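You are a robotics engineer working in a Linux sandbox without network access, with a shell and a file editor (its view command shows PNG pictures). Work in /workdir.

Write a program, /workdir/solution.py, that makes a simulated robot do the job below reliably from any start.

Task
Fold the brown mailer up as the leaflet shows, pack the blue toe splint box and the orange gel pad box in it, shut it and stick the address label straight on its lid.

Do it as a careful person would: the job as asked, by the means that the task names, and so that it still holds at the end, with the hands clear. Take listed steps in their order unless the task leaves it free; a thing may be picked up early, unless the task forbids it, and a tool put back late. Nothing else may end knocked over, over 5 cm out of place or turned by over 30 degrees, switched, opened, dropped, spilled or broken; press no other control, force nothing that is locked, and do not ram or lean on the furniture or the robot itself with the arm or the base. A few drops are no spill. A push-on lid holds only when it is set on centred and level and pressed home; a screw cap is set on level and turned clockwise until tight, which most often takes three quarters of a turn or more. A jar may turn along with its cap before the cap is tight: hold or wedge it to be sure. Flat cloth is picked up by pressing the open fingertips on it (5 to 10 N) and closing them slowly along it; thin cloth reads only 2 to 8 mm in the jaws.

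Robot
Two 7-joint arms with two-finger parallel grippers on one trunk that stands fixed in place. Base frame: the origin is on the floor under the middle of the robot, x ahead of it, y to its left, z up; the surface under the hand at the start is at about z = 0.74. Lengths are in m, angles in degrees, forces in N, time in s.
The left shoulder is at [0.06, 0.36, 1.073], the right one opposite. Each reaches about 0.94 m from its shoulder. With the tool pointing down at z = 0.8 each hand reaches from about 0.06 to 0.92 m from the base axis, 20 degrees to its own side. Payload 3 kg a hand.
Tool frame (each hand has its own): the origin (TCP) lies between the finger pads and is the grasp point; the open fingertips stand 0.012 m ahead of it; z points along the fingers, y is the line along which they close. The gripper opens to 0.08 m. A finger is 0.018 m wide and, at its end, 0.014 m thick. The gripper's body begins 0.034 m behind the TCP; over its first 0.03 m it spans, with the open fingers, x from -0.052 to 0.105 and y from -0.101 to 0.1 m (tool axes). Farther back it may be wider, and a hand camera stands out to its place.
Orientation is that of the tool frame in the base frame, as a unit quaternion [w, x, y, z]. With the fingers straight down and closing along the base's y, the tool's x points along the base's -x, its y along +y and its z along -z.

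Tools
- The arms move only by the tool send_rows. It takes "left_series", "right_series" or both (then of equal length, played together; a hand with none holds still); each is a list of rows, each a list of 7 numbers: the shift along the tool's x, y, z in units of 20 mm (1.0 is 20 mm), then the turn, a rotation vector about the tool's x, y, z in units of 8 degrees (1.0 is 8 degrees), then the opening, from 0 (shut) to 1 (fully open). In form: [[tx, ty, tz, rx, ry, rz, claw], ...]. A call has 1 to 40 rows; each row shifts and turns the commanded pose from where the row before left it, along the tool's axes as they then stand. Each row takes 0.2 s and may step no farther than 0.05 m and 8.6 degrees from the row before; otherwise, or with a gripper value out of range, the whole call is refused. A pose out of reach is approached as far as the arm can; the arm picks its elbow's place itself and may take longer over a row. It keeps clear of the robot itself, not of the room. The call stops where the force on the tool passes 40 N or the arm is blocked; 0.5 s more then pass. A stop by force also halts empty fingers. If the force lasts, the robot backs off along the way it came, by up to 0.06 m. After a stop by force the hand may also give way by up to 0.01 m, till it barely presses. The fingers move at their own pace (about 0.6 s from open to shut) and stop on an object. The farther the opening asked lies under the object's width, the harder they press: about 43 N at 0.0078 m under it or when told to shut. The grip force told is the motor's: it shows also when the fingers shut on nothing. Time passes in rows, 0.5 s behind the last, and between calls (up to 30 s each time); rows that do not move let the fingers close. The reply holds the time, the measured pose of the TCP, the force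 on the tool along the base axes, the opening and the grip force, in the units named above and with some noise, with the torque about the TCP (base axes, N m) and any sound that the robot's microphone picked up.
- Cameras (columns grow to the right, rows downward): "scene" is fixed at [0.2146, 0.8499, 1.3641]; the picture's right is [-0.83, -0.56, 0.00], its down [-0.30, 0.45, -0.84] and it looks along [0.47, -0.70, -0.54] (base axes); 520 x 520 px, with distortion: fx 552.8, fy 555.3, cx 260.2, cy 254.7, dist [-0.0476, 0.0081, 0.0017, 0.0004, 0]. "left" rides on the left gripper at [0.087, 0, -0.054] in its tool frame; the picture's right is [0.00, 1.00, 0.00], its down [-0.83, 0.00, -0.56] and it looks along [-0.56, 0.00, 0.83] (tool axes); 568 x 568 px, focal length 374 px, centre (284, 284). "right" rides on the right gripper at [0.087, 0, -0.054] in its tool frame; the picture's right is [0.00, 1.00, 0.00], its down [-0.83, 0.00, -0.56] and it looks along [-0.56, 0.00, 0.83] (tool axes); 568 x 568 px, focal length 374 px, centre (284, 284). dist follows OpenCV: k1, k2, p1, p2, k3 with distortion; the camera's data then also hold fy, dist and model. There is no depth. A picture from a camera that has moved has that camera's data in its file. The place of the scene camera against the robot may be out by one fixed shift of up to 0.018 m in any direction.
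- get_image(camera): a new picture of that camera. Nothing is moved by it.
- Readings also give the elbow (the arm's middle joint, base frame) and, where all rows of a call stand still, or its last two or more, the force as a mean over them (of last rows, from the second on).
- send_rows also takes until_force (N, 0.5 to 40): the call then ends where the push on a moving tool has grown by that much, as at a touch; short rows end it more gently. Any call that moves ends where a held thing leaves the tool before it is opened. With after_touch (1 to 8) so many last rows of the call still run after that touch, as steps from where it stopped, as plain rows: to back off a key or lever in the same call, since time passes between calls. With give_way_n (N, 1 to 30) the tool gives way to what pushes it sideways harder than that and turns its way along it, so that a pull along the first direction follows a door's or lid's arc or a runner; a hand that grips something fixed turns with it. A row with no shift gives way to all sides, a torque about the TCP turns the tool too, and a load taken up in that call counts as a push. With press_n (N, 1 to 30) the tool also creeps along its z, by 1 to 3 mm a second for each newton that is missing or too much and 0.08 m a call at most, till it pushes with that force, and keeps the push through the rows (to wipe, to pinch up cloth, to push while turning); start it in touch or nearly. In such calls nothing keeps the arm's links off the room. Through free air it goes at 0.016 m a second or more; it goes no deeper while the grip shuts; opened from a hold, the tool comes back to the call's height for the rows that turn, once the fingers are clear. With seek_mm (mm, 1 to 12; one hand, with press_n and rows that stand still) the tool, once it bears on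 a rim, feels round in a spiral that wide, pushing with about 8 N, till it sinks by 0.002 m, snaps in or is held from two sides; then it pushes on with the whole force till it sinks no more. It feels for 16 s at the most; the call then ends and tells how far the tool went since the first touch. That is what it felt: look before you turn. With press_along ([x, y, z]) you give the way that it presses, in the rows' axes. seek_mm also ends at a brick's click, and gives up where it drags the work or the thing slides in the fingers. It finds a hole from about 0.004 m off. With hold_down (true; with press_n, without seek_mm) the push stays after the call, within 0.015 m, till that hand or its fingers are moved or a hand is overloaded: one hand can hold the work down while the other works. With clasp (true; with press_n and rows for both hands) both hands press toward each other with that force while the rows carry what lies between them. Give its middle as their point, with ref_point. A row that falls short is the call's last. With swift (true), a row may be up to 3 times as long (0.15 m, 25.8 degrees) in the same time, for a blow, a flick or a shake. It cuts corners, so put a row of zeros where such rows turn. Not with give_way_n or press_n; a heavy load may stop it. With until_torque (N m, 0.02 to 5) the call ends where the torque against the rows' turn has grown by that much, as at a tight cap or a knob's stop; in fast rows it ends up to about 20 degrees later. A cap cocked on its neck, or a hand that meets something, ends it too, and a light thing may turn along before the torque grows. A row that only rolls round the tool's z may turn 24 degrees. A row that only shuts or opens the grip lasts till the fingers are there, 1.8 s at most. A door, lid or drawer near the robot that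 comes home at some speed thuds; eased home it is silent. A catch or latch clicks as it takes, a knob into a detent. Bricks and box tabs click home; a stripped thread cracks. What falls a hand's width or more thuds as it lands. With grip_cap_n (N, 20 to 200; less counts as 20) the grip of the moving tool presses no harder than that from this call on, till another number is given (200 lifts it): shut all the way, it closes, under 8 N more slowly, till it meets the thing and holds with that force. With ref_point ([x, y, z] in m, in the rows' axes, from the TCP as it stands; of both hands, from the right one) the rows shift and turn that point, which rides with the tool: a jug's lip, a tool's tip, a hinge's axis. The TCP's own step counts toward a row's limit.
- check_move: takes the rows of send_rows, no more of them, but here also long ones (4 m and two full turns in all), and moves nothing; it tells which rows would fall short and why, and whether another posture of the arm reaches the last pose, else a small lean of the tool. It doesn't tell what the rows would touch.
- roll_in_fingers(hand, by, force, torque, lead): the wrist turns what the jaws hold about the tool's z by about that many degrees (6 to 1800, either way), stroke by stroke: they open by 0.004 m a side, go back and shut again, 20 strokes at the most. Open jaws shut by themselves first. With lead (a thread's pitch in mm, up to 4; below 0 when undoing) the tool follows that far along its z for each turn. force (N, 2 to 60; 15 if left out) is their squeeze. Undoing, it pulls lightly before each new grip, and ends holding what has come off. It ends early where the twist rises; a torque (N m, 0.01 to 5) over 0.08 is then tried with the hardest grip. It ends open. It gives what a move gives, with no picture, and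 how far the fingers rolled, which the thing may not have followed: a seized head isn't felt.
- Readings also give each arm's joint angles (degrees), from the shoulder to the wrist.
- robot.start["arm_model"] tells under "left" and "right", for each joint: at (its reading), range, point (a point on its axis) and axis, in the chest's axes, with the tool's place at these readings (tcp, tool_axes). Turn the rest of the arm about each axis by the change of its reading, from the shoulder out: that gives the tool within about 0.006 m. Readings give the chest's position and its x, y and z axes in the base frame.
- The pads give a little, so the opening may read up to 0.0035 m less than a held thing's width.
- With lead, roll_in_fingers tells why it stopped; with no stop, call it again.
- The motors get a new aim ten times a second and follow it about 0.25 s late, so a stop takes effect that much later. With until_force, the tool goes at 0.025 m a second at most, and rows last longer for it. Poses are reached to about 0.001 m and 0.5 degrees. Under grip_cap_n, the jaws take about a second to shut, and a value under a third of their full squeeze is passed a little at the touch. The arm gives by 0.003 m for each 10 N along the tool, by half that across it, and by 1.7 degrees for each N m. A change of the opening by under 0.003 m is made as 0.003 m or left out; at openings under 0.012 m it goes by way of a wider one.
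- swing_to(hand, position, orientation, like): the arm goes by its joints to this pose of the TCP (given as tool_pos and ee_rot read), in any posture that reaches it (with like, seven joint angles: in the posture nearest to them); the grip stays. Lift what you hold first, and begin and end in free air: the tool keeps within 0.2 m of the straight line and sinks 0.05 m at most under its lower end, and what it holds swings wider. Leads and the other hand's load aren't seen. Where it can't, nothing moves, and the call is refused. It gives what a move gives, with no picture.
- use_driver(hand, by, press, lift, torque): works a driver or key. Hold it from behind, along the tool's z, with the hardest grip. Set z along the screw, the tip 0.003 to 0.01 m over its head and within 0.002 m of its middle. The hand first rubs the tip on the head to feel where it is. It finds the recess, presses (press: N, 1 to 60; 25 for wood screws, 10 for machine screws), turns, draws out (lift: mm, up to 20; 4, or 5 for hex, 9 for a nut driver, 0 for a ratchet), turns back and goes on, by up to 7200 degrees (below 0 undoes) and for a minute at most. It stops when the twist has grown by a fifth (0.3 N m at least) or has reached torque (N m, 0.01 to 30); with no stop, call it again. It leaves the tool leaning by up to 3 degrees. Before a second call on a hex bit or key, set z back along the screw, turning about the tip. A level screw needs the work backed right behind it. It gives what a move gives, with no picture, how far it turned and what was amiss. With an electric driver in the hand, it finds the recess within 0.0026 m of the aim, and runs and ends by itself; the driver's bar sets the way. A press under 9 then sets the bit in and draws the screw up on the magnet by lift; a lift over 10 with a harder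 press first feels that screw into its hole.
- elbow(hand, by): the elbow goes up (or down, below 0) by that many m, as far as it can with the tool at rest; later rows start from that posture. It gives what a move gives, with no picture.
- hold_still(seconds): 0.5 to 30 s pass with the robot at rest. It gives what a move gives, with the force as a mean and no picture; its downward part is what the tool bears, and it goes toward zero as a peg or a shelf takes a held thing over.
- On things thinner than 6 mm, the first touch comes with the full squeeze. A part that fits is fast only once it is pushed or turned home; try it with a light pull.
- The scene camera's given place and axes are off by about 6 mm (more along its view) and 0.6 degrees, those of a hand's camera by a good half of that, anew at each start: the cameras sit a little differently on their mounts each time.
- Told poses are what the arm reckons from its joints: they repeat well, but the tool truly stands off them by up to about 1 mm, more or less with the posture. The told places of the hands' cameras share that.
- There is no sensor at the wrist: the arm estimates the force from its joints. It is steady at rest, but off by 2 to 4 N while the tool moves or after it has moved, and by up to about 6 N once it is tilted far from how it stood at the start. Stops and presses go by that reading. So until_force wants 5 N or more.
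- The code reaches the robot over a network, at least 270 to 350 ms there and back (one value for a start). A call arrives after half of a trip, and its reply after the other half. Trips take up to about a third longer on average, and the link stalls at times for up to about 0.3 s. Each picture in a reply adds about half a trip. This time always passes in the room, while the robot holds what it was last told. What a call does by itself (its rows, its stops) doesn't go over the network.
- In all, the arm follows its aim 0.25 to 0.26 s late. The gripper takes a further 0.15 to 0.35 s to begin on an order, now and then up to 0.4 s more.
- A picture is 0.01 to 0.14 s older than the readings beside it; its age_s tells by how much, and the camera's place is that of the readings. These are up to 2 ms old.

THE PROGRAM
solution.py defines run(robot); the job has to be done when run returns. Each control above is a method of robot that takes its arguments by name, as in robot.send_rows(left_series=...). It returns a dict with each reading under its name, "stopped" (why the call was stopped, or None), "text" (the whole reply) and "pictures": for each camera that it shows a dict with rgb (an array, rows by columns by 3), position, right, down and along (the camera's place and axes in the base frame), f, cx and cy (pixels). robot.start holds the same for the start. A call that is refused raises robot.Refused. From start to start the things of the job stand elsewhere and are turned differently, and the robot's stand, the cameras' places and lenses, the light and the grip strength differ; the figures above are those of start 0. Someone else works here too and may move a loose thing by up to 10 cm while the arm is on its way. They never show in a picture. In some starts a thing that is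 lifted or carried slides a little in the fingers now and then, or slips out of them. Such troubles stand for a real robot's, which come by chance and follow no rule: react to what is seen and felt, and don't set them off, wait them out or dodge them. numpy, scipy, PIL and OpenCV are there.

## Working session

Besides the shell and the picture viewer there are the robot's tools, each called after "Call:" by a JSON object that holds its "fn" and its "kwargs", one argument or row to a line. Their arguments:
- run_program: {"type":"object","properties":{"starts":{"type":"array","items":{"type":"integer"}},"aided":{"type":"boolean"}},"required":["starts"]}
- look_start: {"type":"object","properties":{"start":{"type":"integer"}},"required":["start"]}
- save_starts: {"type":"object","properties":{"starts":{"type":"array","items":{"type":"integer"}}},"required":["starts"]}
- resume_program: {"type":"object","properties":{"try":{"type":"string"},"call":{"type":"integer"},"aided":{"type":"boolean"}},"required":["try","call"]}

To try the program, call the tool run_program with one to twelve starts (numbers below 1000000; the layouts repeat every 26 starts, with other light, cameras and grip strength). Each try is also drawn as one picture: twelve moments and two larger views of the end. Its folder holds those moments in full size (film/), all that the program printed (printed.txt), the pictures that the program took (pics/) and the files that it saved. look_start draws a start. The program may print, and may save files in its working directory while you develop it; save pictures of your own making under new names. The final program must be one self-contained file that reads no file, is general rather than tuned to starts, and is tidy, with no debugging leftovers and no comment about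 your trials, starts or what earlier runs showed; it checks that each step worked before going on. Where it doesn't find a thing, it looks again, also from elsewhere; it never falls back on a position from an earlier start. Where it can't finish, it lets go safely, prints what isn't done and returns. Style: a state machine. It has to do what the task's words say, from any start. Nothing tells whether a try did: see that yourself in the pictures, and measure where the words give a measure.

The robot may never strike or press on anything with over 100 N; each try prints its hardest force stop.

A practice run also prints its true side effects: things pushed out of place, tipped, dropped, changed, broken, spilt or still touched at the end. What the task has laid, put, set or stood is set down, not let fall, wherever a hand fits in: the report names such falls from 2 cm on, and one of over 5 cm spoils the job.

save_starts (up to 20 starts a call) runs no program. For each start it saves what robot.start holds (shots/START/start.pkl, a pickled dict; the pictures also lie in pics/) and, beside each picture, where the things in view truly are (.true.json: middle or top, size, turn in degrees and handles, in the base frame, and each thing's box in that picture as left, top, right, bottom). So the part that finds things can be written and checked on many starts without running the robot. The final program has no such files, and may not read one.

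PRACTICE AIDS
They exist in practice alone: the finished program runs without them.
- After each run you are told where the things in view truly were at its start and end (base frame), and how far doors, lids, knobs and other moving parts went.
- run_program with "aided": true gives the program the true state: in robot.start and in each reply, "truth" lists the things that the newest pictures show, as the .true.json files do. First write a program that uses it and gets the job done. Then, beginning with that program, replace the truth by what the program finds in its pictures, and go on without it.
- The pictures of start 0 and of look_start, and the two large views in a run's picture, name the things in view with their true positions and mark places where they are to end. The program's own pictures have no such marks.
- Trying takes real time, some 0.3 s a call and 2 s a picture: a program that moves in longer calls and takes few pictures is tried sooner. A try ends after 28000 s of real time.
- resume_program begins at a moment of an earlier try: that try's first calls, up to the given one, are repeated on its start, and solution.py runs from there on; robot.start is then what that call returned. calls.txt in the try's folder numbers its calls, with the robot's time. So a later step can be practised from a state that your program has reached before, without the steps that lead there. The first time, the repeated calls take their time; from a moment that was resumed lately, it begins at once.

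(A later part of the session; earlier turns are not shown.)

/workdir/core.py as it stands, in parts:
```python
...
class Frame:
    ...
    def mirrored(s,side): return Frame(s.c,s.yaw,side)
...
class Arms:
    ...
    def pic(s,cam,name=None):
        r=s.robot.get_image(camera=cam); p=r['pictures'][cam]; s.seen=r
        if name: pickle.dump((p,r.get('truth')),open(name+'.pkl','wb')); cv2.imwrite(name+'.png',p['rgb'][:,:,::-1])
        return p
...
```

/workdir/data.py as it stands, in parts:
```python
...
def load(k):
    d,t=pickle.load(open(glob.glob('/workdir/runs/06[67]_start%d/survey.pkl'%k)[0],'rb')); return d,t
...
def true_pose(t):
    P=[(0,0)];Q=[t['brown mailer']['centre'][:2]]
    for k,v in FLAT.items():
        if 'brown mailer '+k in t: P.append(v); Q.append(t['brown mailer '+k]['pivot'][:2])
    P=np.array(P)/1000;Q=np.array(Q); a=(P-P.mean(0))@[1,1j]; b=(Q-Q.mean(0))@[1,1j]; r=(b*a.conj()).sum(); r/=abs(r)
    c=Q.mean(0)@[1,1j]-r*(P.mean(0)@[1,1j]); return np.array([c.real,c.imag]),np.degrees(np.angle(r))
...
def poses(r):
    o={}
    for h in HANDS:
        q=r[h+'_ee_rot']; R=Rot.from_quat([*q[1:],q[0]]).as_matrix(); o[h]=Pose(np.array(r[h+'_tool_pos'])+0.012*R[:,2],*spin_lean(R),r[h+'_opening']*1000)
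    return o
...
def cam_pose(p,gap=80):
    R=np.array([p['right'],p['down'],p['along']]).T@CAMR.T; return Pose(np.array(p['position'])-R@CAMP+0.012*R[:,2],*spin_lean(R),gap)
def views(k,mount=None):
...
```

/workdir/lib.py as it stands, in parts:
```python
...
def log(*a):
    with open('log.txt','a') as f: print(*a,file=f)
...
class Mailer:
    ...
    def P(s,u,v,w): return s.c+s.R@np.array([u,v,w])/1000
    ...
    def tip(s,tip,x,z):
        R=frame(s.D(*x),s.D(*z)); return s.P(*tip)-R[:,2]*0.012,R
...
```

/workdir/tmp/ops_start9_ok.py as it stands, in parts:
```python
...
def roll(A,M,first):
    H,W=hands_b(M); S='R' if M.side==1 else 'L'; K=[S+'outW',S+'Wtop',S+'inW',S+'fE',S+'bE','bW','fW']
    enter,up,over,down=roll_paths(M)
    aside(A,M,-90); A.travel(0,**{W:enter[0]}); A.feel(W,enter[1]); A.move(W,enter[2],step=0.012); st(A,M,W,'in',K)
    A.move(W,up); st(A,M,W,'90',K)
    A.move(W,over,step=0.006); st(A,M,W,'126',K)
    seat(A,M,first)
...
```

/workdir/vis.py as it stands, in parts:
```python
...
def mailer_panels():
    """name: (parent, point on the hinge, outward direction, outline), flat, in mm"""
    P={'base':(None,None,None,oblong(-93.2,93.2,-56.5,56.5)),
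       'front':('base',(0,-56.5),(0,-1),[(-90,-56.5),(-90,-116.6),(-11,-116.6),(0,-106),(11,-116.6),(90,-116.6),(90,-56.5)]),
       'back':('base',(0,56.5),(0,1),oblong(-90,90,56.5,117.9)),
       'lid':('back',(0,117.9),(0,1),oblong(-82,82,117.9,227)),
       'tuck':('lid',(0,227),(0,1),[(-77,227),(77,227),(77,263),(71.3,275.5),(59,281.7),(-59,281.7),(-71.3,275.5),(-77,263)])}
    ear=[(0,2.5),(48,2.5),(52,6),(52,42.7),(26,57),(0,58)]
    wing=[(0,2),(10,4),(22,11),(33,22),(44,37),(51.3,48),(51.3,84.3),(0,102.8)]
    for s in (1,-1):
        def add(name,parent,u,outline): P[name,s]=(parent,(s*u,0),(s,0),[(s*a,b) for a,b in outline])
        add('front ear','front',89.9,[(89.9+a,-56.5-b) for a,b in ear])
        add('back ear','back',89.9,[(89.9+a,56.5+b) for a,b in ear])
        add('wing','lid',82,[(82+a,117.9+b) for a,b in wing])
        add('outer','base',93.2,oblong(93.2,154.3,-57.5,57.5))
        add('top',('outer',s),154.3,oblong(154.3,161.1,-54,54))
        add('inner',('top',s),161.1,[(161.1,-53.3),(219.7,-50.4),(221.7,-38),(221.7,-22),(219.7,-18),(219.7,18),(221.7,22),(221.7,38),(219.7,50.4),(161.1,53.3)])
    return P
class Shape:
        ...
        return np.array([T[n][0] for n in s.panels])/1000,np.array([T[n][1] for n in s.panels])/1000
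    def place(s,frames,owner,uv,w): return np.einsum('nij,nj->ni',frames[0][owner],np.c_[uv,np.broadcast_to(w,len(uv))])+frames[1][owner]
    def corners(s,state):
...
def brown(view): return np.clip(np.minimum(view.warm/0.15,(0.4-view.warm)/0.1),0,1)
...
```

```bash
cd /workdir && mkdir -p src && cat > src/1_motion.py <<'EOF'
"""Folds a roll-end mailer, packs two small boxes in it, shuts it and labels its lid.

Places in the base frame are in m. Places in the frame of a thing (u, v, w) are in mm;
the mailer's u runs along its front wall, its v toward the lid and its w up from the table.
A flat flap can only be lifted where it overhangs the table, so the mailer is turned from
step to step to bring the next flap over the front edge.
"""
import itertools

import cv2
import numpy as np
from scipy.ndimage import map_coordinates
from scipy.optimize import least_squares
from scipy.spatial.transform import Rotation

TABLE = 0.74
HANDS = ('left', 'right')
OUTWARD = {'left': 1, 'right': -1}
SHOULDER = {'left': np.array([0.06, 0.36]), 'right': np.array([0.06, -0.36])}
SPIN_MID = {'left': -60, 'right': 60}       # middle of the range in which each wrist turns
UP = np.array([0, 0, 1.0])


class Setback(Exception):
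    """A step did not work out and is to be tried again."""


class OutOfReach(Setback):
    """The arm could not take a pose."""


# ---------------------------------------------------------------- geometry

def turn(degrees):
    return Rotation.from_rotvec(np.radians(degrees)).as_matrix()


def wrap(angle, middle=0, period=360):
    return (angle - middle + period / 2) % period - period / 2 + middle


def ray(angle):
    return np.array([np.cos(np.radians(angle)), np.sin(np.radians(angle))])


def oblong(u0, u1, v0, v1):
    return [(u0, v0), (u1, v0), (u1, v1), (u0, v1)]


class Pose:
    """A hand: the point between its fingertips, its spin about the vertical (0 with the camera
    toward the robot), its lean (degrees toward x and y) and the gap of its fingers (mm)."""

    def __init__(self, tip, spin, lean=(0, 0), gap=0):
        self.tip, self.spin, self.lean, self.gap = np.array(tip, float), spin, np.array(lean, float), gap
        self.axes = turn([-lean[1], lean[0], 0]) @ turn([0, 0, spin]) @ np.diag([-1.0, 1, -1])
        self.tcp = self.tip - 0.012 * self.axes[:, 2]

    def but(self, **changes):
        return Pose(**{'tip': self.tip, 'spin': self.spin, 'lean': self.lean, 'gap': self.gap, **changes})

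    def raised(self, mm):
        return self.but(tip=self.tip + UP * mm / 1000)

    def backed(self, mm):
        return self.but(tip=self.tip - self.axes[:, 2] * mm / 1000)

    def points(self, mm):
        return self.tcp + np.asarray(mm) @ self.axes.T / 1000

    @property
    def height(self):
        return (self.tip[2] - TABLE) * 1000


def between(a, b, step=30, swing=8):
    """Poses from a (left out) to b, at most step mm and swing degrees apart."""
    angle = np.hypot(b.spin - a.spin, np.linalg.norm(b.lean - a.lean))
    count = max(1, int(np.ceil(max(np.linalg.norm(b.tip - a.tip) * 1000 / step, angle / swing))))
    return [Pose(a.tip + (b.tip - a.tip) * k, a.spin + (b.spin - a.spin) * k,
                 a.lean + (b.lean - a.lean) * k, a.gap + (b.gap - a.gap) * k)
            for k in np.arange(1, count + 1) / count]


def arc(pose_at, start, end, step=8):
    return [pose_at(a) for a in np.linspace(start, end, max(1, int(np.ceil(abs(end - start) / step))) + 1)[1:]]


class Frame:
    """The frame of a thing on the table; with side -1 its u is mirrored."""

    def __init__(self, centre, yaw, side=1):
        self.centre, self.yaw, self.side = np.array([centre[0], centre[1], TABLE]), yaw, side
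        self.axes = turn([0, 0, yaw]) @ np.diag([side, 1.0, 1])

    def at(self, u, v, w=0):
        return self.centre + self.axes @ np.array([u, v, w]) / 1000

    def of(self, point):
        return (point - self.centre) @ self.axes * 1000

    def sided(self, side):
        return Frame(self.centre, self.yaw, side)

    def toward(self, other, share):
        return Frame(self.centre + (other.centre - self.centre) * share,
                     self.yaw + wrap(other.yaw - self.yaw) * share, self.side)

    def pose(self, tip, camera, lean=(0, 0), gap=0, contact=(0, 0, 0)):
        """camera: the direction in which the hand's camera stands out;
        contact: the point of the fingers (tool axes, from their tips) that is put at tip."""
        x = self.axes[:2, :2] @ ray(camera)
        pose = Pose(self.at(*tip), np.degrees(np.arctan2(-x[1], -x[0])), self.axes[:2, :2] @ np.array(lean, float), gap)
        return pose.but(tip=pose.tip - pose.axes @ (np.array(contact) * [1, self.side, 1]) / 1000)

    def shifted(self, pose, u=0, v=0, w=0):
        return pose.but(tip=pose.tip + self.at(u, v, w) - self.centre)


# The hand as balls (x, y, z, radius in tool axes): body, camera, cable block, wrist and fingers.
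HAND_BALLS = np.array([(0, y, z, 30) for y in range(-81, 82, 27) for z in (-56, -82)]
                      + [(95, 0, -66, 26), (55, 0, -83, 16), (-41, 0, -63, 26), (0, 58, -132, 38)]
                      + [(0, 0, z, 50) for z in range(-260, -129, 43)] + [(0, 0, -12, 26)], float)


def hand_gap(a, b):
    apart = np.linalg.norm(a.points(HAND_BALLS[:, :3])[:, None] - b.points(HAND_BALLS[:, :3]), axis=2) * 1000
    return (apart - HAND_BALLS[:, 3, None] - HAND_BALLS[:, 3]).min()


# ---------------------------------------------------------------- motion

class Arms:
    """Moves the hands along lists of poses and keeps track of where they were sent."""

    def __init__(self, robot):
        self.robot, self.reply = robot, robot.start
        self.bearing = set()        # hands that press on the work and must keep their aim
        self.heard = ''
        self.aim = {}
        for hand in HANDS:
            self.aim[hand] = self.measured(hand)

    def measured(self, hand):
        w, x, y, z = self.reply[hand + '_ee_rot']
        axes = Rotation.from_quat([x, y, z, w]).as_matrix()
        back = -axes[:, 2]
        tilt = max(np.hypot(back[0], back[1]), 1e-9)
        lean = back[:2] / tilt * np.degrees(np.arctan2(tilt, back[2]))
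        camera = turn([lean[1], -lean[0], 0]) @ axes[:, 0]
        aim = self.aim.get(hand)
        spin = wrap(np.degrees(np.arctan2(-camera[1], -camera[0])), aim.spin if aim else SPIN_MID[hand])
        return Pose(self.reply[hand + '_tool_pos'] - 0.012 * back, spin, lean, aim.gap if aim else self.opening(hand))

    def force(self, hand):
        return np.array(self.reply[hand + '_force'])

    def opening(self, hand):
        return self.reply[hand + '_opening'] * 1000

    def rows(self, hand, path):
        rows = []
        for a, b in zip([self.aim[hand]] + path, path):
            shift = a.axes.T @ (b.tcp - a.tcp) / 0.02
            swing = np.degrees(Rotation.from_matrix(a.axes.T @ b.axes).as_rotvec()) / 8
            rows.append([float(x) for x in (*shift, *swing, np.clip(b.gap / 80, 0, 1))])
        return rows

    def note(self, reply):
        self.reply = reply
        self.heard += str(reply.get('heard', ''))

    def send(self, paths, **options):
        """Plays the paths together. Returns False if until_force ended them early."""
        paths = {**{hand: [self.aim[hand]] for hand in self.bearing}, **paths}
        count = max(map(len, paths.values()))
        paths = {hand: path + path[-1:] * (count - len(path)) for hand, path in paths.items()}
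        while count:
            part = {hand: path[:40] for hand, path in paths.items()}
            self.note(self.robot.send_rows(**{h + '_series': self.rows(h, p) for h, p in part.items()}, **options))
            short, stopped = any('reach' in key for key in self.reply), self.reply['stopped']
            for hand in part:
                self.aim[hand] = part[hand][-1]
                if short or stopped:
                    self.aim[hand] = self.measured(hand)
            if short:
                raise OutOfReach('a pose was out of reach')
            if stopped and 'left the tool' in stopped:
                return self.send({h: self.rejoin(h, p) for h, p in paths.items()}, **options)
            if stopped and ('limit' in stopped or 'until_force' not in options):
                raise Setback('a hand was stopped: ' + stopped[:80])
            if stopped:
                return False
            paths = {hand: path[40:] for hand, path in paths.items()}
            count = max(0, count - 40)
        return True

    def rejoin(self, hand, path):
        """What is left of an interrupted path."""
        aim = self.aim[hand]
        nearest = int(np.argmin([np.linalg.norm(p.tip - aim.tip) + 1e-3 * abs(p.spin - aim.spin) for p in path]))
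        return between(aim, path[nearest], 10) + path[nearest + 1:]

    def path(self, hand, keys, step=30, swing=8):
        path = [self.aim[hand]]
        for key in keys if isinstance(keys, list) else [keys]:
            path += between(path[-1], key.but(spin=wrap(key.spin, path[-1].spin)), step, swing)
        return path[1:]

    def move(self, hand, keys, step=30, swing=8, **options):
        return self.send({hand: self.path(hand, keys, step, swing)}, **options)

    def routes(self, hand, goal, height):
        """Ways up to height, across and down: turning on the way, at its end, or at its start."""
        start, goal = self.aim[hand], goal.but(spin=wrap(goal.spin, SPIN_MID[hand]))
        a, b = (pose.raised(max(0, height - pose.height)) for pose in (start, goal))
        rise = between(start, a, 35) if a.height > start.height + 0.1 else []
        sink = between(b, goal, 25) if b.height > goal.height + 0.1 else []
        turning = [a.but(tip=b.tip), b.but(tip=a.tip)]
        return [rise + across + sink for across in
                [between(a, b, 40)] + [between(a, via, 40) + between(via, b, 40) for via in turning]]

    def travel(self, height, **goals):
        """Takes one hand or both to their goals by the quickest ways that keep them apart."""
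        self.bearing -= set(goals)
        ways = [self.routes(h, goals[h], height) if h in goals else [[self.aim[h]]] for h in HANDS]
        plans = []
        for left, right in itertools.product(*ways):
            plans += [(left, right), ([self.aim['left']] * len(right) + left, right),
                      (left, [self.aim['right']] * len(left) + right)][:3 if len(goals) == 2 else 1]
        enough = min(25, hand_gap(*self.aim.values()) - 2, hand_gap(ways[0][0][-1], ways[1][0][-1]) - 2)

        def merit(plan):
            count = max(map(len, plan))
            gap = min(hand_gap(*(path[min(i, len(path) - 1)] for path in plan)) for i in range(count))
            return min(gap, enough), -count
        self.send({hand: path for hand, path in zip(HANDS, max(plans, key=merit)) if hand in goals})

    def reaches(self, hand, path):
        rows = self.rows(hand, path[::-(-len(path) // 39)] + path[-1:])
        return 'every row is in reach' in self.robot.check_move(**{hand + '_series': rows})['text']

    def feel(self, hand, goal):
        """Goes slowly to a goal that should be free."""
        if not self.move(hand, goal, 5, until_force=12):
            raise Setback('the %s hand met something' % hand)

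    def press(self, hand, force, clearance):
        """Bears down on the surface that lies clearance mm under the fingertips; the arm gives 1 mm for 3 N."""
        idle = self.force(hand)[2]
        self.bearing.add(hand)
        self.move(hand, self.aim[hand].raised(-clearance - force / 3), 6)
        for _ in range(2):
            missing = force - (self.force(hand)[2] - idle)
            if abs(missing) < 3:
                break
            self.move(hand, self.aim[hand].raised(-missing / 3), 6)

    def lift(self, hand, mm):
        self.bearing.discard(hand)
        self.move(hand, [self.aim[hand].raised(12), self.aim[hand].raised(mm)], 20)
        actual = self.measured(hand)
        if np.linalg.norm(actual.tip - self.aim[hand].tip) > 0.0012:
            self.aim[hand] = actual

    def grip(self, hand, gap, **options):
        self.send({hand: [self.aim[hand].but(gap=gap)]}, **options)

    def wait(self, seconds):
        self.note(self.robot.hold_still(seconds=seconds))

EOF
cat > src/2_vision.py <<'EOF'

# ---------------------------------------------------------------- models of the things

CARD = 3.0


def mailer_panels():
    """The flat blank. name: (parent, a point on the hinge, direction away from the hinge, outline)."""
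    panels = {
        'base': (None, None, None, oblong(-93.2, 93.2, -56.5, 56.5)),
        'front': ('base', (0, -56.5), (0, -1),
                  [(-90, -56.5), (-90, -116.6), (-11, -116.6), (0, -106), (11, -116.6), (90, -116.6), (90, -56.5)]),
        'back': ('base', (0, 56.5), (0, 1), oblong(-90, 90, 56.5, 117.9)),
        'lid': ('back', (0, 117.9), (0, 1), oblong(-82, 82, 117.9, 227)),
        'tuck': ('lid', (0, 227), (0, 1), [(-77, 227), (77, 227), (77, 263), (71.3, 275.5), (59, 281.7),
                                           (-59, 281.7), (-71.3, 275.5), (-77, 263)])}
    ear = [(89.9, 59), (138, 59), (142, 62.5), (142, 99.2), (116, 113.5), (89.9, 114.5)]
    wing = [(82, 120), (92, 122), (104, 129), (115, 140), (126, 155), (133.3, 166), (133.3, 202.2), (82, 220.7)]
    inner = [(161.1, 53.3), (219.7, 50.4), (221.7, 38), (221.7, 22), (219.7, 18)]
    for side in (1, -1):
        for name, parent, hinge, outline in (
                ('front ear', 'front', 89.9, [(u, -v) for u, v in ear]),
                ('back ear', 'back', 89.9, ear),
                ('wing', 'lid', 82, wing),
                ('outer', 'base', 93.2, oblong(93.2, 154.3, -57.5, 57.5)),
                ('top', ('outer', side), 154.3, oblong(154.3, 161.1, -54, 54)),
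                ('inner', ('top', side), 161.1, inner + [(u, -v) for u, v in inner[::-1]])):
            panels[name, side] = parent, (side * hinge, 0), (side, 0), [(side * u, v) for u, v in outline]
    return panels


class Shape:
    """Hinged flat panels that reach from low to high. A state of it is a dict with x, y (mm),
    yaw and the angle of each panel that is not flat."""

    def __init__(self, panels, low, high, spacing):
        self.panels, self.low, self.high = panels, low, high
        rim = []
        for index, panel in enumerate(panels.values()):
            outline = np.array(panel[3], float)
            following = np.roll(outline, -1, 0)
            sense = np.sign((outline[:, 0] * following[:, 1] - outline[:, 1] * following[:, 0]).sum())
            for a, b in zip(outline, following):
                length = np.linalg.norm(b - a)
                along, count = (b - a) / length, max(1, int(length / spacing))
                rim += [(index, *(a + (b - a) * k), *along, sense * along[1], -sense * along[0])
                        for k in (np.arange(count) + 0.5) / count]
        rim = np.array(rim)
        self.owner, self.rim, self.along, self.out = rim[:, 0].astype(int), rim[:, 1:3], rim[:, 3:5], rim[:, 5:7]

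    def frames(self, state):
        placed = {None: (turn([0, 0, state['yaw']]), np.array([state['x'], state['y'], TABLE * 1000]))}
        for name, (parent, hinge, away, _) in self.panels.items():
            axes, origin = placed[parent]
            if state.get(name):
                fold, pivot = turn(np.array([away[1], -away[0], 0]) * state[name]), np.array([*hinge, CARD / 2])
                axes, origin = axes @ fold, origin + axes @ (pivot - fold @ pivot)
            placed[name] = axes, origin
        return [np.array([placed[name][i] for name in self.panels]) / 1000 for i in (0, 1)]

    @staticmethod
    def place(frames, owner, uv, w):
        return np.einsum('nij,nj->ni', frames[0][owner], np.c_[uv, np.broadcast_to(w, len(uv))]) + frames[1][owner]

    def solids(self, state):
        frames = self.frames(state)
        return [np.vstack([self.place(frames, [i] * len(panel[3]), panel[3], w) for w in (self.low, self.high)])
                for i, panel in enumerate(self.panels.values())]

    def footprint(self, state):
        return self.place(self.frames(state), self.owner, self.rim, 0)[:, :2]

    def contour(self, view, state):
        """The rim points that lie on the silhouette: their indices, heights, pixels and outward normals."""
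        frames = self.frames(state)

        def pixels(uv, w=(self.low + self.high) / 2):
            return view.pixel(self.place(frames, self.owner, uv, w))
        middle = pixels(self.rim)
        normal = (pixels(self.rim + self.along) - middle)[:, ::-1] * [1, -1]
        normal /= np.linalg.norm(normal, axis=1)[:, None] + 1e-9
        normal *= np.sign(((pixels(self.rim + self.out) - middle) * normal).sum(1))[:, None]
        low, high = pixels(self.rim, self.low), pixels(self.rim, self.high)
        top = ((high - low) * normal).sum(1) > 0
        edge, body = np.where(top[:, None], high, low), view.paint(self.solids(state))
        keep = np.flatnonzero((sample(body, edge + 2.5 * normal) + sample(body, edge + 6 * normal) < 0.01)
                              & (sample(view.free, edge) > 0.99))
        return keep, np.where(top, self.high, self.low)[keep], edge[keep], normal[keep]


def slab(length, width, low, high):
    return Shape({'body': (None, None, None, oblong(-length / 2, length / 2, -width / 2, width / 2))}, low, high, 4)


def frame_of(state, side=1):
    return Frame((state['x'] / 1000, state['y'] / 1000), state['yaw'], side)


def state_of(frame):
    return {'x': frame.centre[0] * 1000, 'y': frame.centre[1] * 1000, 'yaw': frame.yaw}


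MAILER = Shape(mailer_panels(), 0, CARD, 6)
GOODS = {'blue': (105, 48, 18), 'orange': (85, 50, 17)}
FEEDER = slab(118, 107, 0, 75)
LABEL_SIZE, LABEL_HEIGHT = (60, 80), 75
LABEL_OUT = 48              # from the middle of the feeder's body to that of the label
ROUGH = {'x': 30, 'y': 30, 'yaw': 20}


# ---------------------------------------------------------------- vision

def sample(image, pixels, order=1):
    return map_coordinates(image, [pixels[..., 1] - 0.5, pixels[..., 0] - 0.5], order=order, cval=0)


def closed(mask, size):
    return cv2.morphologyEx(np.float32(mask), cv2.MORPH_CLOSE, np.ones((size, size)))


class View:
    """A picture of a hand's camera, as brightness and warmth against the colour of the table."""

    def __init__(self, eyes, hand, picture, solids):
        self.eyes, self.hand = eyes, hand
        self.eye = np.array(picture['position'])
        self.axes = np.array([picture[key] for key in ('right', 'down', 'along')]).T
        self.focal, self.centre = picture['f'], np.array([picture['cx'], picture['cy']])
        self.size = picture['rgb'].shape[:2]
        self.free = 1 - cv2.dilate(self.paint(solids), np.ones((11, 11)))       # not hidden by a hand
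        self.free[:4] = self.free[-4:] = self.free[:, :4] = self.free[:, -4:] = 0
        rgb = cv2.GaussianBlur(np.float32(picture['rgb']), (0, 0), 0.8)
        if hand not in eyes.white:
            eyes.white[hand] = self.table_colour(rgb)
        rgb /= eyes.white[hand]
        self.light = rgb.mean(2)
        self.warm = (rgb[..., 0] - rgb[..., 2]) / (3 * self.light + 0.05)
        self.brown = np.clip(np.minimum(self.warm / 0.15, (0.4 - self.warm) / 0.1), 0, 1)

    def table_colour(self, rgb):
        x, y = np.meshgrid(np.arange(0.5, 0.8, 0.004), np.arange(-0.55, 0.55, 0.004))
        pixels = self.pixel(np.c_[x.ravel(), y.ravel(), np.full(x.size, TABLE)])
        column, row = pixels[sample(self.free, pixels, 0) > 0].astype(int).T
        colours = rgb[row, column]
        return np.median(colours[(np.ptp(colours, axis=1) < 0.25 * colours.max(1)) & (colours.max(1) > 80)], 0)

    def camera(self):
        """Place and axes of the camera, with the error of its mount taken out."""
        mount = self.eyes.mount[self.hand]
        axes = self.axes @ turn(mount[3:])
        return self.eye + axes @ mount[:3] / 1000, axes

    def pixel(self, points):
        eye, axes = self.camera()
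        local = (points - eye) @ axes
        return self.centre + self.focal * local[..., :2] / np.maximum(local[..., 2:], 1e-3)

    def ground(self, pixels, height):
        eye, axes = self.camera()
        rays = np.c_[(pixels - self.centre) / self.focal, np.ones(len(pixels))] @ axes.T
        return eye + rays * ((TABLE + height / 1000 - eye[2]) / np.minimum(rays[:, 2], -1e-3))[:, None]

    def paint(self, solids):
        """The silhouette of convex solids, each given by its corners and cut off just before the lens."""
        image = np.zeros(self.size, np.uint8)
        for corners in solids:
            depth = (corners - self.eye) @ self.axes[:, 2] - 0.02
            ahead, behind = np.flatnonzero(depth > 0), np.flatnonzero(depth <= 0)
            cuts = [corners[i] + (corners[j] - corners[i]) * depth[i] / (depth[i] - depth[j])
                    for i in ahead for j in behind]
            if len(ahead):
                outline = np.int32(np.clip(self.pixel(np.vstack([corners[ahead], *cuts])) - 0.5, -2e4, 2e4) * 8)
                cv2.fillConvexPoly(image, cv2.convexHull(outline), 1, shift=3)
        return np.float32(image)


class Eyes:
    def __init__(self, arms):
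        self.arms = arms
        self.mount = {hand: np.zeros(6) for hand in HANDS}      # shift (mm) and turn (degrees) of each camera
        self.white = {}

    def views(self, hands=HANDS):
        return [View(self, hand, self.arms.robot.get_image(camera=hand)['pictures'][hand],
                     [solid for other in HANDS for solid in self.hand_solids(other, other != hand)]) for hand in hands]

    def hand_solids(self, hand, whole):
        half = self.arms.opening(hand) / 2
        boxes = [((-11, 11), (s * (half - 2), s * (half + thick)), z)
                 for s in (1, -1) for thick, z in ((17, (-7, 14)), (28, (-36, -7)))]
        if whole:
            boxes += [((-33, 33), (-104, 104), (-150, -33)), ((-56, 116), (-20, 20), (-100, -42)),
                      ((-58, 58), (-58, 58), (-350, -105))]
        pose = self.arms.measured(hand)
        return [pose.points(list(itertools.product(*box))) for box in boxes]


def find_steps(view, mask, pixels, normals, reach):
    """How far along each normal the mask steps down, and whether it does so at all."""
    offsets = np.arange(-reach - 5, reach + 5.1, 0.5)
    line = pixels[:, None] + offsets[:, None] * normals[:, None]
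    total, seen = np.cumsum(sample(mask, line), 1), sample(view.free, line, 0)
    i, n = np.arange(10, len(offsets) - 10), np.arange(len(pixels))
    step = (2 * total[:, i] - total[:, i - 10] - total[:, i + 10]) / 10 * seen[:, i - 10] * seen[:, i + 10]
    best = (step * (1 - 0.3 * abs(offsets[i]) / reach)).argmax(1)
    k = i[best]
    inside, outside = (total[n, k - 6] - total[n, k - 10]) / 4, (total[n, k + 10] - total[n, k + 6]) / 4
    level = ((total[n, k + 6] - total[n, k - 6]) / 12 - outside) / np.maximum(inside - outside, 0.1)
    return offsets[k] + 0.25 + 6 * (level - 0.5), step[n, best] > 0.5


def fit(shape, views, masks, state, spread, reaches, mounts=None):
    """Fits the silhouette to the masks by the entries of state that spread names (with how far each may be
    out), and by the cameras' mounts if given. Returns the state and the share of the contour that fits."""
    keys, hands = list(spread), list(mounts or ())
    prior = np.r_[[state.get(key, 0.0) for key in keys], np.zeros(6 * len(hands))]
    sigma = np.r_[list(spread.values()), [3, 3, 4, 0.35, 0.35, 0.35] * len(hands)]

    def unpack(values):
        for i, hand in enumerate(hands):
            mounts[hand] = values[len(keys) + 6 * i:][:6].copy()
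        return {**state, **dict(zip(keys, values))}

    def misfit(values):
        frames = shape.frames(unpack(values))
        return np.concatenate([(view.pixel(shape.place(frames, shape.owner[i], shape.rim[i], w)) * normals).sum(1) - goal
                               for view, i, w, normals, goal in matches])

    def cost(values):
        error, scale = misfit(values), reach / 4
        return np.r_[np.sign(error) * scale * np.sqrt(np.log1p((error / scale) ** 2)), (values - prior) / sigma]
    values = prior
    for reach in reaches:
        matches, count = [], 0
        for view, mask in zip(views, masks):
            i, w, pixels, normals = shape.contour(view, unpack(values))
            offset, good = find_steps(view, mask, pixels, normals, reach)
            matches.append((view, i[good], w[good], normals[good], ((pixels * normals).sum(1) + offset)[good]))
            count += len(i)
        values = prior + sigma * least_squares(lambda z: cost(prior + sigma * z), (values - prior) / sigma, max_nfev=12).x
    return unpack(values), (abs(misfit(values)) < 2.5).sum() / max(count, 30)


def search(shape, views, masks, state, reach, turns, step):
    """The place within reach and turns of state where the mask lies just inside the contour and not outside it."""
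    grid = np.arange(-reach, reach + 1, step)
    shifts = np.array([(x, y, 0) for x in grid for y in grid])[:, None] / 1000
    yaws = np.arange(-turns, turns + 1, 6)
    frames = shape.frames(state)
    centre, some = frames[1][0], np.arange(0, len(shape.rim), 1 + len(shape.rim) // 200)
    inner, outer = (shape.place(frames, shape.owner[some], shape.rim[some] + d * shape.out[some], shape.high)
                    for d in (-step, step))
    score = np.zeros((len(yaws), len(shifts)))
    for view, mask in zip(views, masks):
        vote = (cv2.GaussianBlur(mask, (0, 0), 3) - 0.5) * view.free
        hulls = [cv2.convexHull(np.float32(view.pixel(solid))) for solid in shape.solids(state)]
        clear = [all(cv2.pointPolygonTest(hull, pixel, False) < 0 for hull in hulls) for pixel in view.pixel(outer).tolist()]
        points, sign = np.vstack([inner[clear], outer[clear]]), np.repeat([1, -1], sum(clear))
        for j, yaw in enumerate(yaws):
            score[j] += sample(vote, view.pixel(centre + (points - centre) @ turn([0, 0, yaw]).T + shifts), 0) @ sign
    j, i = np.unravel_index(score.argmax(), score.shape)
    x, y, _ = (centre + shifts[i, 0]) * 1000
    return {**state, 'x': x, 'y': y, 'yaw': state['yaw'] + yaws[j]}


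def settle(views, state, keys):
    """Changes these entries of the mailer's state in steps while its silhouette comes to cover more brown."""
    votes = [(view.brown - 0.5) * view.free for view in views]

    def cover(trial):
        solids = MAILER.solids(trial)
        return sum(float((view.paint(solids) * vote).sum()) for view, vote in zip(views, votes))
    best = cover(state)
    for step in (12, 12, 6, 6, 3):
        for key, sense in itertools.product(keys, (1, -1)):
            trial = {**state, key: state.get(key, 0) + sense * step / (3 if key == 'yaw' else 1)}
            score = cover(trial)
            if score > best + 15:
                state, best = trial, score
    return state


def track_mailer(views, state, hinges, fresh):
    """The mailer near its expected state, or wherever it has been moved to; None if it isn't seen."""
    masks, spread = [view.brown for view in views], {**ROUGH, **dict.fromkeys(hinges, 4), **dict.fromkeys(fresh, 20)}
    best, best_share = None, 0.55
    for moved in (False, True):
        start = search(MAILER, views, masks, state, 132, 42, 12) if moved else state
        found, share = fit(MAILER, views, masks, settle(views, start, [*ROUGH, *fresh]), spread, (16, 8, 5))
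        if share > best_share + 0.1 * moved:
            best, best_share = found, share
        if best_share > 0.75:
            break
    return best


def table_edge(views, axis, across, along):
    """The first of the places across at which a line (x or y constant, by axis) runs along a step in colour."""
    grid = np.broadcast_arrays(across[:, None], along)
    points = np.stack([grid[axis], grid[1 - axis], np.full(grid[0].shape, TABLE)], -1)
    steps, seen = 0, 0
    for view in views:
        pixels = view.pixel(points)
        usable = sample(view.free * (1 - cv2.dilate(np.float32(view.warm > 0.08), np.ones((9, 9)))), pixels, 0)
        usable = usable[4:] * usable[:-4]
        colour = np.log(sample(view.light, pixels) + 0.05), 5 * sample(view.warm, pixels)
        steps = steps + (np.minimum(np.hypot(*(c[4:] - c[:-4] for c in colour)) / 0.12, 1) * usable).sum(1)
        seen = seen + usable.sum(1)
    score = steps / (seen + 20)
    strong = np.flatnonzero(score > max(0.4, 0.6 * score.max()))
    return across[2 + strong[0] + score[strong[0]:][:5].argmax()] if len(strong) else None


def patches(views, masks, height, area, bounds):
    """States at the middles of the patches of the masks that are about area (cm2) large, the likeliest first."""
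    found = []
    for view, mask in zip(views, masks):
        solid = cv2.morphologyEx(np.uint8(mask * view.free), cv2.MORPH_OPEN, np.ones((3, 3)))
        for outline in cv2.findContours(np.uint8(closed(solid, 7)), cv2.RETR_EXTERNAL, cv2.CHAIN_APPROX_SIMPLE)[0]:
            hull = cv2.convexHull(np.float32(view.ground(outline[:, 0] + 0.5, height)[:, :2]))
            x, y = cv2.minAreaRect(hull)[0]
            off = abs(np.log(cv2.contourArea(hull) * 1e4 / area + 1e-9))
            if off < 1.1 and bounds[0] < x < bounds[1] and bounds[2] < y < bounds[3]:
                found.append((off + 3 * np.hypot(x - view.eye[0], y - view.eye[1]), x * 1000, y * 1000))
    return [{'x': x, 'y': y, 'yaw': 0} for _, x, y in sorted(found)[:4]]


def find_good(views, name, bounds, under=0):
    """The blue or the orange box, by the colour and the white band of its top; under: the height it lies at."""
    length, width, height = GOODS[name]
    top = slab(length, width, under + height - 0.1, under + height)
    tints = [-view.warm if name == 'blue' else view.warm for view in views]
    for state in patches(views, [tint > (0.1 if name == 'blue' else 0.27) for tint in tints], top.high, 42, bounds):
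        frame, near, masks = frame_of(state), [], []
        disc, ring = (np.array([frame.at(*r * ray(a), top.high) for a in range(0, 360, 10) for r in radii])
                      for radii in ((6, 12, 18, 24), (70, 85)))
        for view, tint in zip(views, tints):
            around = view.pixel(ring)
            around = around[sample(view.free, around, 0) > 0]
            level = np.percentile(sample(tint, view.pixel(disc)), 80)
            if len(around) > 12 and level > (0.12 if name == 'blue' else 0.3):
                white = np.clip((view.light / np.median(sample(view.light, around)) - 1.12) / 0.2, 0, 1)
                colour = np.clip((tint / level - (0.35 if name == 'blue' else 0.5)) / 0.3, 0, 1)
                near.append(view)
                masks.append(closed(np.maximum(colour, white * (abs(view.warm) < 0.11)), 7))
        if near:
            state, share = fit(top, near, masks, search(top, near, masks, state, 20, 90, 4), ROUGH, (10, 6, 4))
            if share > 0.4:
                return state
    return None


def find_feeder(views, bounds):
    """The dark body of the feeder, turned so that its label sticks out toward -v."""
    masks = [np.float32(np.clip((0.8 - view.light) / 0.3, 0, 1) * (abs(view.warm) < 0.1)) for view in views]
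    for state in patches(views, [mask > 0.7 for mask in masks], 45, 200, bounds):
        state, _ = fit(FEEDER, views, masks, search(FEEDER, views, masks, state, 32, 45, 8), ROUGH, (16, 8))

        def paleness(yaw):
            frame = frame_of({**state, 'yaw': yaw})
            front = np.array([frame.at(u, v, LABEL_HEIGHT) for u in range(-20, 21, 5) for v in range(-50, -14, 5)])
            return sum(sample(view.light * view.free, view.pixel(front)).sum() for view in views)
        yaw = wrap(max(state['yaw'] + 90 * np.arange(4), key=paleness))
        state, share = fit(FEEDER, views, masks, {**state, 'yaw': yaw}, ROUGH, (12, 6))
        if share > 0.3:
            return state
    return None


def find_label(views, feeder):
    """The label on the feeder, by its edges against the dark body."""
    frame = frame_of(feeder)
    masks = [closed(np.clip((view.light - 0.5) / 0.45, 0, 1), 5) for view in views]
    state, share = fit(slab(*LABEL_SIZE, LABEL_HEIGHT, LABEL_HEIGHT + 0.2), views, masks,
                       state_of(Frame(frame.at(0, -LABEL_OUT), frame.yaw)), {'x': 5, 'y': 5, 'yaw': 3}, (10, 5, 3))
    return state if share > 0.35 else None

EOF
cat src/1_motion.py src/2_vision.py > prog.py
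cat > v8.py <<'EOF'
import prog as P, numpy as np, time
from data import load,true_pose,cam_pose,wrap
class FakeArms:
    def opening(s,h): return 80
    def measured(s,h): q=s.poses[h]; return P.Pose(q.tip,q.spin,q.lean,80)
def views(k):
    d,t=load(k); A=FakeArms(); E=P.Eyes(A); V=[]
    for i,(h,p,r) in enumerate(d):
        A.poses={'left':cam_pose(d[i//2*2][1]),'right':cam_pose(d[i//2*2+1][1])}
        V.append(P.View(E,h,p,[x for o in P.HANDS for x in E.hand_solids(o,o!=h)])); V[-1].rgb=p['rgb']
    return V,t,E
def err(s,t,m=180): return 'NONE' if not s else '%4.1f %4.1f %4.1f'%(s['x']-t['centre'][0]*1000,s['y']-t['centre'][1]*1000,(s['yaw']-t['yaw']+m/2)%m-m/2)
if __name__=='__main__':
  for k in range(13):
    V,t,E=views(k); c,yaw=true_pose(t); t0=time.time(); T={'centre':c,'yaw':yaw}
    W=V[:2]+V[8:10]; s=P.search(P.MAILER,W,[v.brown for v in W],{'x':620,'y':60,'yaw':0},264,180,12)
    W=V[:6]+V[8:10]; m=[v.brown for v in W]
    s,q=P.fit(P.MAILER,W,m,s,P.ROUGH,(24,12)); s,q=P.fit(P.MAILER,W,m,s,P.ROUGH,(12,6,4,3),E.mount)
    e=P.table_edge(V[:4],0,np.arange(.3,.56,.001),np.arange(-.4,.5,.004)); l=P.table_edge([V[8]],1,np.arange(.5,.95,.002),np.arange(e+.03,e+.6,.004))
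    B=(e,e+.55,-.7,l or .7); f=P.find_feeder([V[1],V[9]],B)
    print(k,err(s,T,360),'q%.2f e%.3f l%.3f'%(q,e,l or 0),'|',' | '.join(err(P.find_good(W,n,B),t[N]) for n,N,i in (('blue','blue toe splint box',10),('orange','orange gel pad box',12)) for W in ([V[0],V[8]],[V[i]])),'|',err(f and P.find_label([V[11]],f),t['address label'],360),'|',err(P.track_mailer(V[6:8],{**s,'x':s['x']+60,'y':s['y']-70,'yaw':s['yaw']+15},[],[]),T,360),'%.1fs'%(time.time()-t0))
EOF
python3 v8.py
```

```text
0  0.6  0.7  0.2 q0.97 e0.401 l0.796 | -6.8 -5.6  0.3 | -0.2  1.5 -0.7 | -0.1 -0.6 -0.1 | -0.6  1.4  0.5 |  1.8 -2.2 -0.0 |  0.9  1.2  0.2 3.9s
1 -0.4 -0.5 -0.1 q0.99 e0.400 l0.746 | -0.0 -3.3 -0.2 | -2.0  0.7 -0.6 | -0.5 -3.8  2.1 | -1.8 -1.0 -0.1 | -1.0  0.9 -0.3 | -1.4 -1.0 -0.1 3.2s
2  0.8 -0.2  0.1 q0.95 e0.401 l0.748 |  0.3 -0.5  0.7 | -0.3  1.0  0.6 | -1.6 -0.2 -0.0 | -0.9  1.2  0.7 |  2.1 -0.7 -0.1 |  0.4  0.2  0.2 3.6s
3 -0.9  0.4 -0.1 q0.99 e0.447 l0.648 | -1.6  0.2  0.2 | -0.8  0.2  0.2 |  0.1 -0.2  0.4 | -0.6  0.3  0.3 |  0.4  1.6 -0.4 | -1.1  0.1 -0.2 3.3s
4 -0.3  0.1  0.1 q1.00 e0.451 l0.598 | -1.2  1.8  0.7 | -1.1  1.3 -0.3 | -6.7  3.3 -1.2 | -4.8  2.7 -0.6 |  1.1 -0.2 -0.2 | -0.4  0.2  0.0 3.4s
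5  0.1  0.2 -0.1 q0.99 e0.400 l0.698 |  0.6 -0.3  0.6 |  1.5 -0.7 -0.6 | -1.9 -1.2 -0.5 | -0.6 -0.8  0.3 | -0.9  0.6 -0.7 |  0.1 -0.1 -0.2 3.3s
6 -0.1 -0.7 -0.2 q0.99 e0.400 l0.694 |  0.4 -1.1  0.1 |  0.9 -1.7  0.7 | -3.0 -5.8  0.3 |  0.3 -1.7 -0.1 | -1.9  1.6 -0.3 | -0.3 -1.6 -0.2 3.3s
7 -0.5 -0.4 -0.1 q0.97 e0.400 l0.700 | -0.7  1.5  0.1 | -0.1  1.4 -0.1 |  0.9  2.0 -0.2 |  0.5  1.6  0.3 |  0.3 -1.3  0.6 | -0.6 -0.3 -0.1 3.5s
8 -0.2  0.3 -0.1 q0.99 e0.448 l0.746 | -0.5 -2.3  0.2 | -1.5 -1.6 -0.5 | -2.2 -0.7 -0.4 | -0.9  0.4 -0.1 |  0.3  0.8 -0.1 | -1.0  0.2  0.0 4.1s
9  1.5 -0.1 -0.2 q0.99 e0.402 l0.696 |  1.1 -2.4 -0.5 |  1.3  1.8 -0.5 | -7.8 -3.8 -0.3 | -3.9 -0.7 -0.2 |  0.2 -1.3 -0.4 |  1.1 -1.2 -0.2 3.8s
10 -0.0  0.2 -0.1 q0.99 e0.448 l0.750 |  0.3  0.4 -0.2 | -0.1  0.8 -1.1 | -1.0 -2.7 -0.1 |  0.2  0.5  0.3 | -1.0 -0.4  0.5 | -0.6 -0.1 -0.3 3.7s
11  0.5 -0.5 -0.1 q0.92 e0.401 l0.750 |  0.2 -2.7 -0.6 |  0.9  1.2 -0.1 | -0.8  0.5  0.6 | -4.0 -1.3 -0.1 |  0.2 -0.8  0.2 |  0.6 -1.0 -0.0 3.6s
12  0.9 -0.7 -0.2 q0.93 e0.403 l0.698 |  3.3  1.4 -0.5 |  2.7  1.5  0.1 |  0.5  1.0 -0.4 |  1.5  2.3 -0.6 |  0.3 -0.0 -0.5 |  1.2 -1.2 -0.2 3.6s
```

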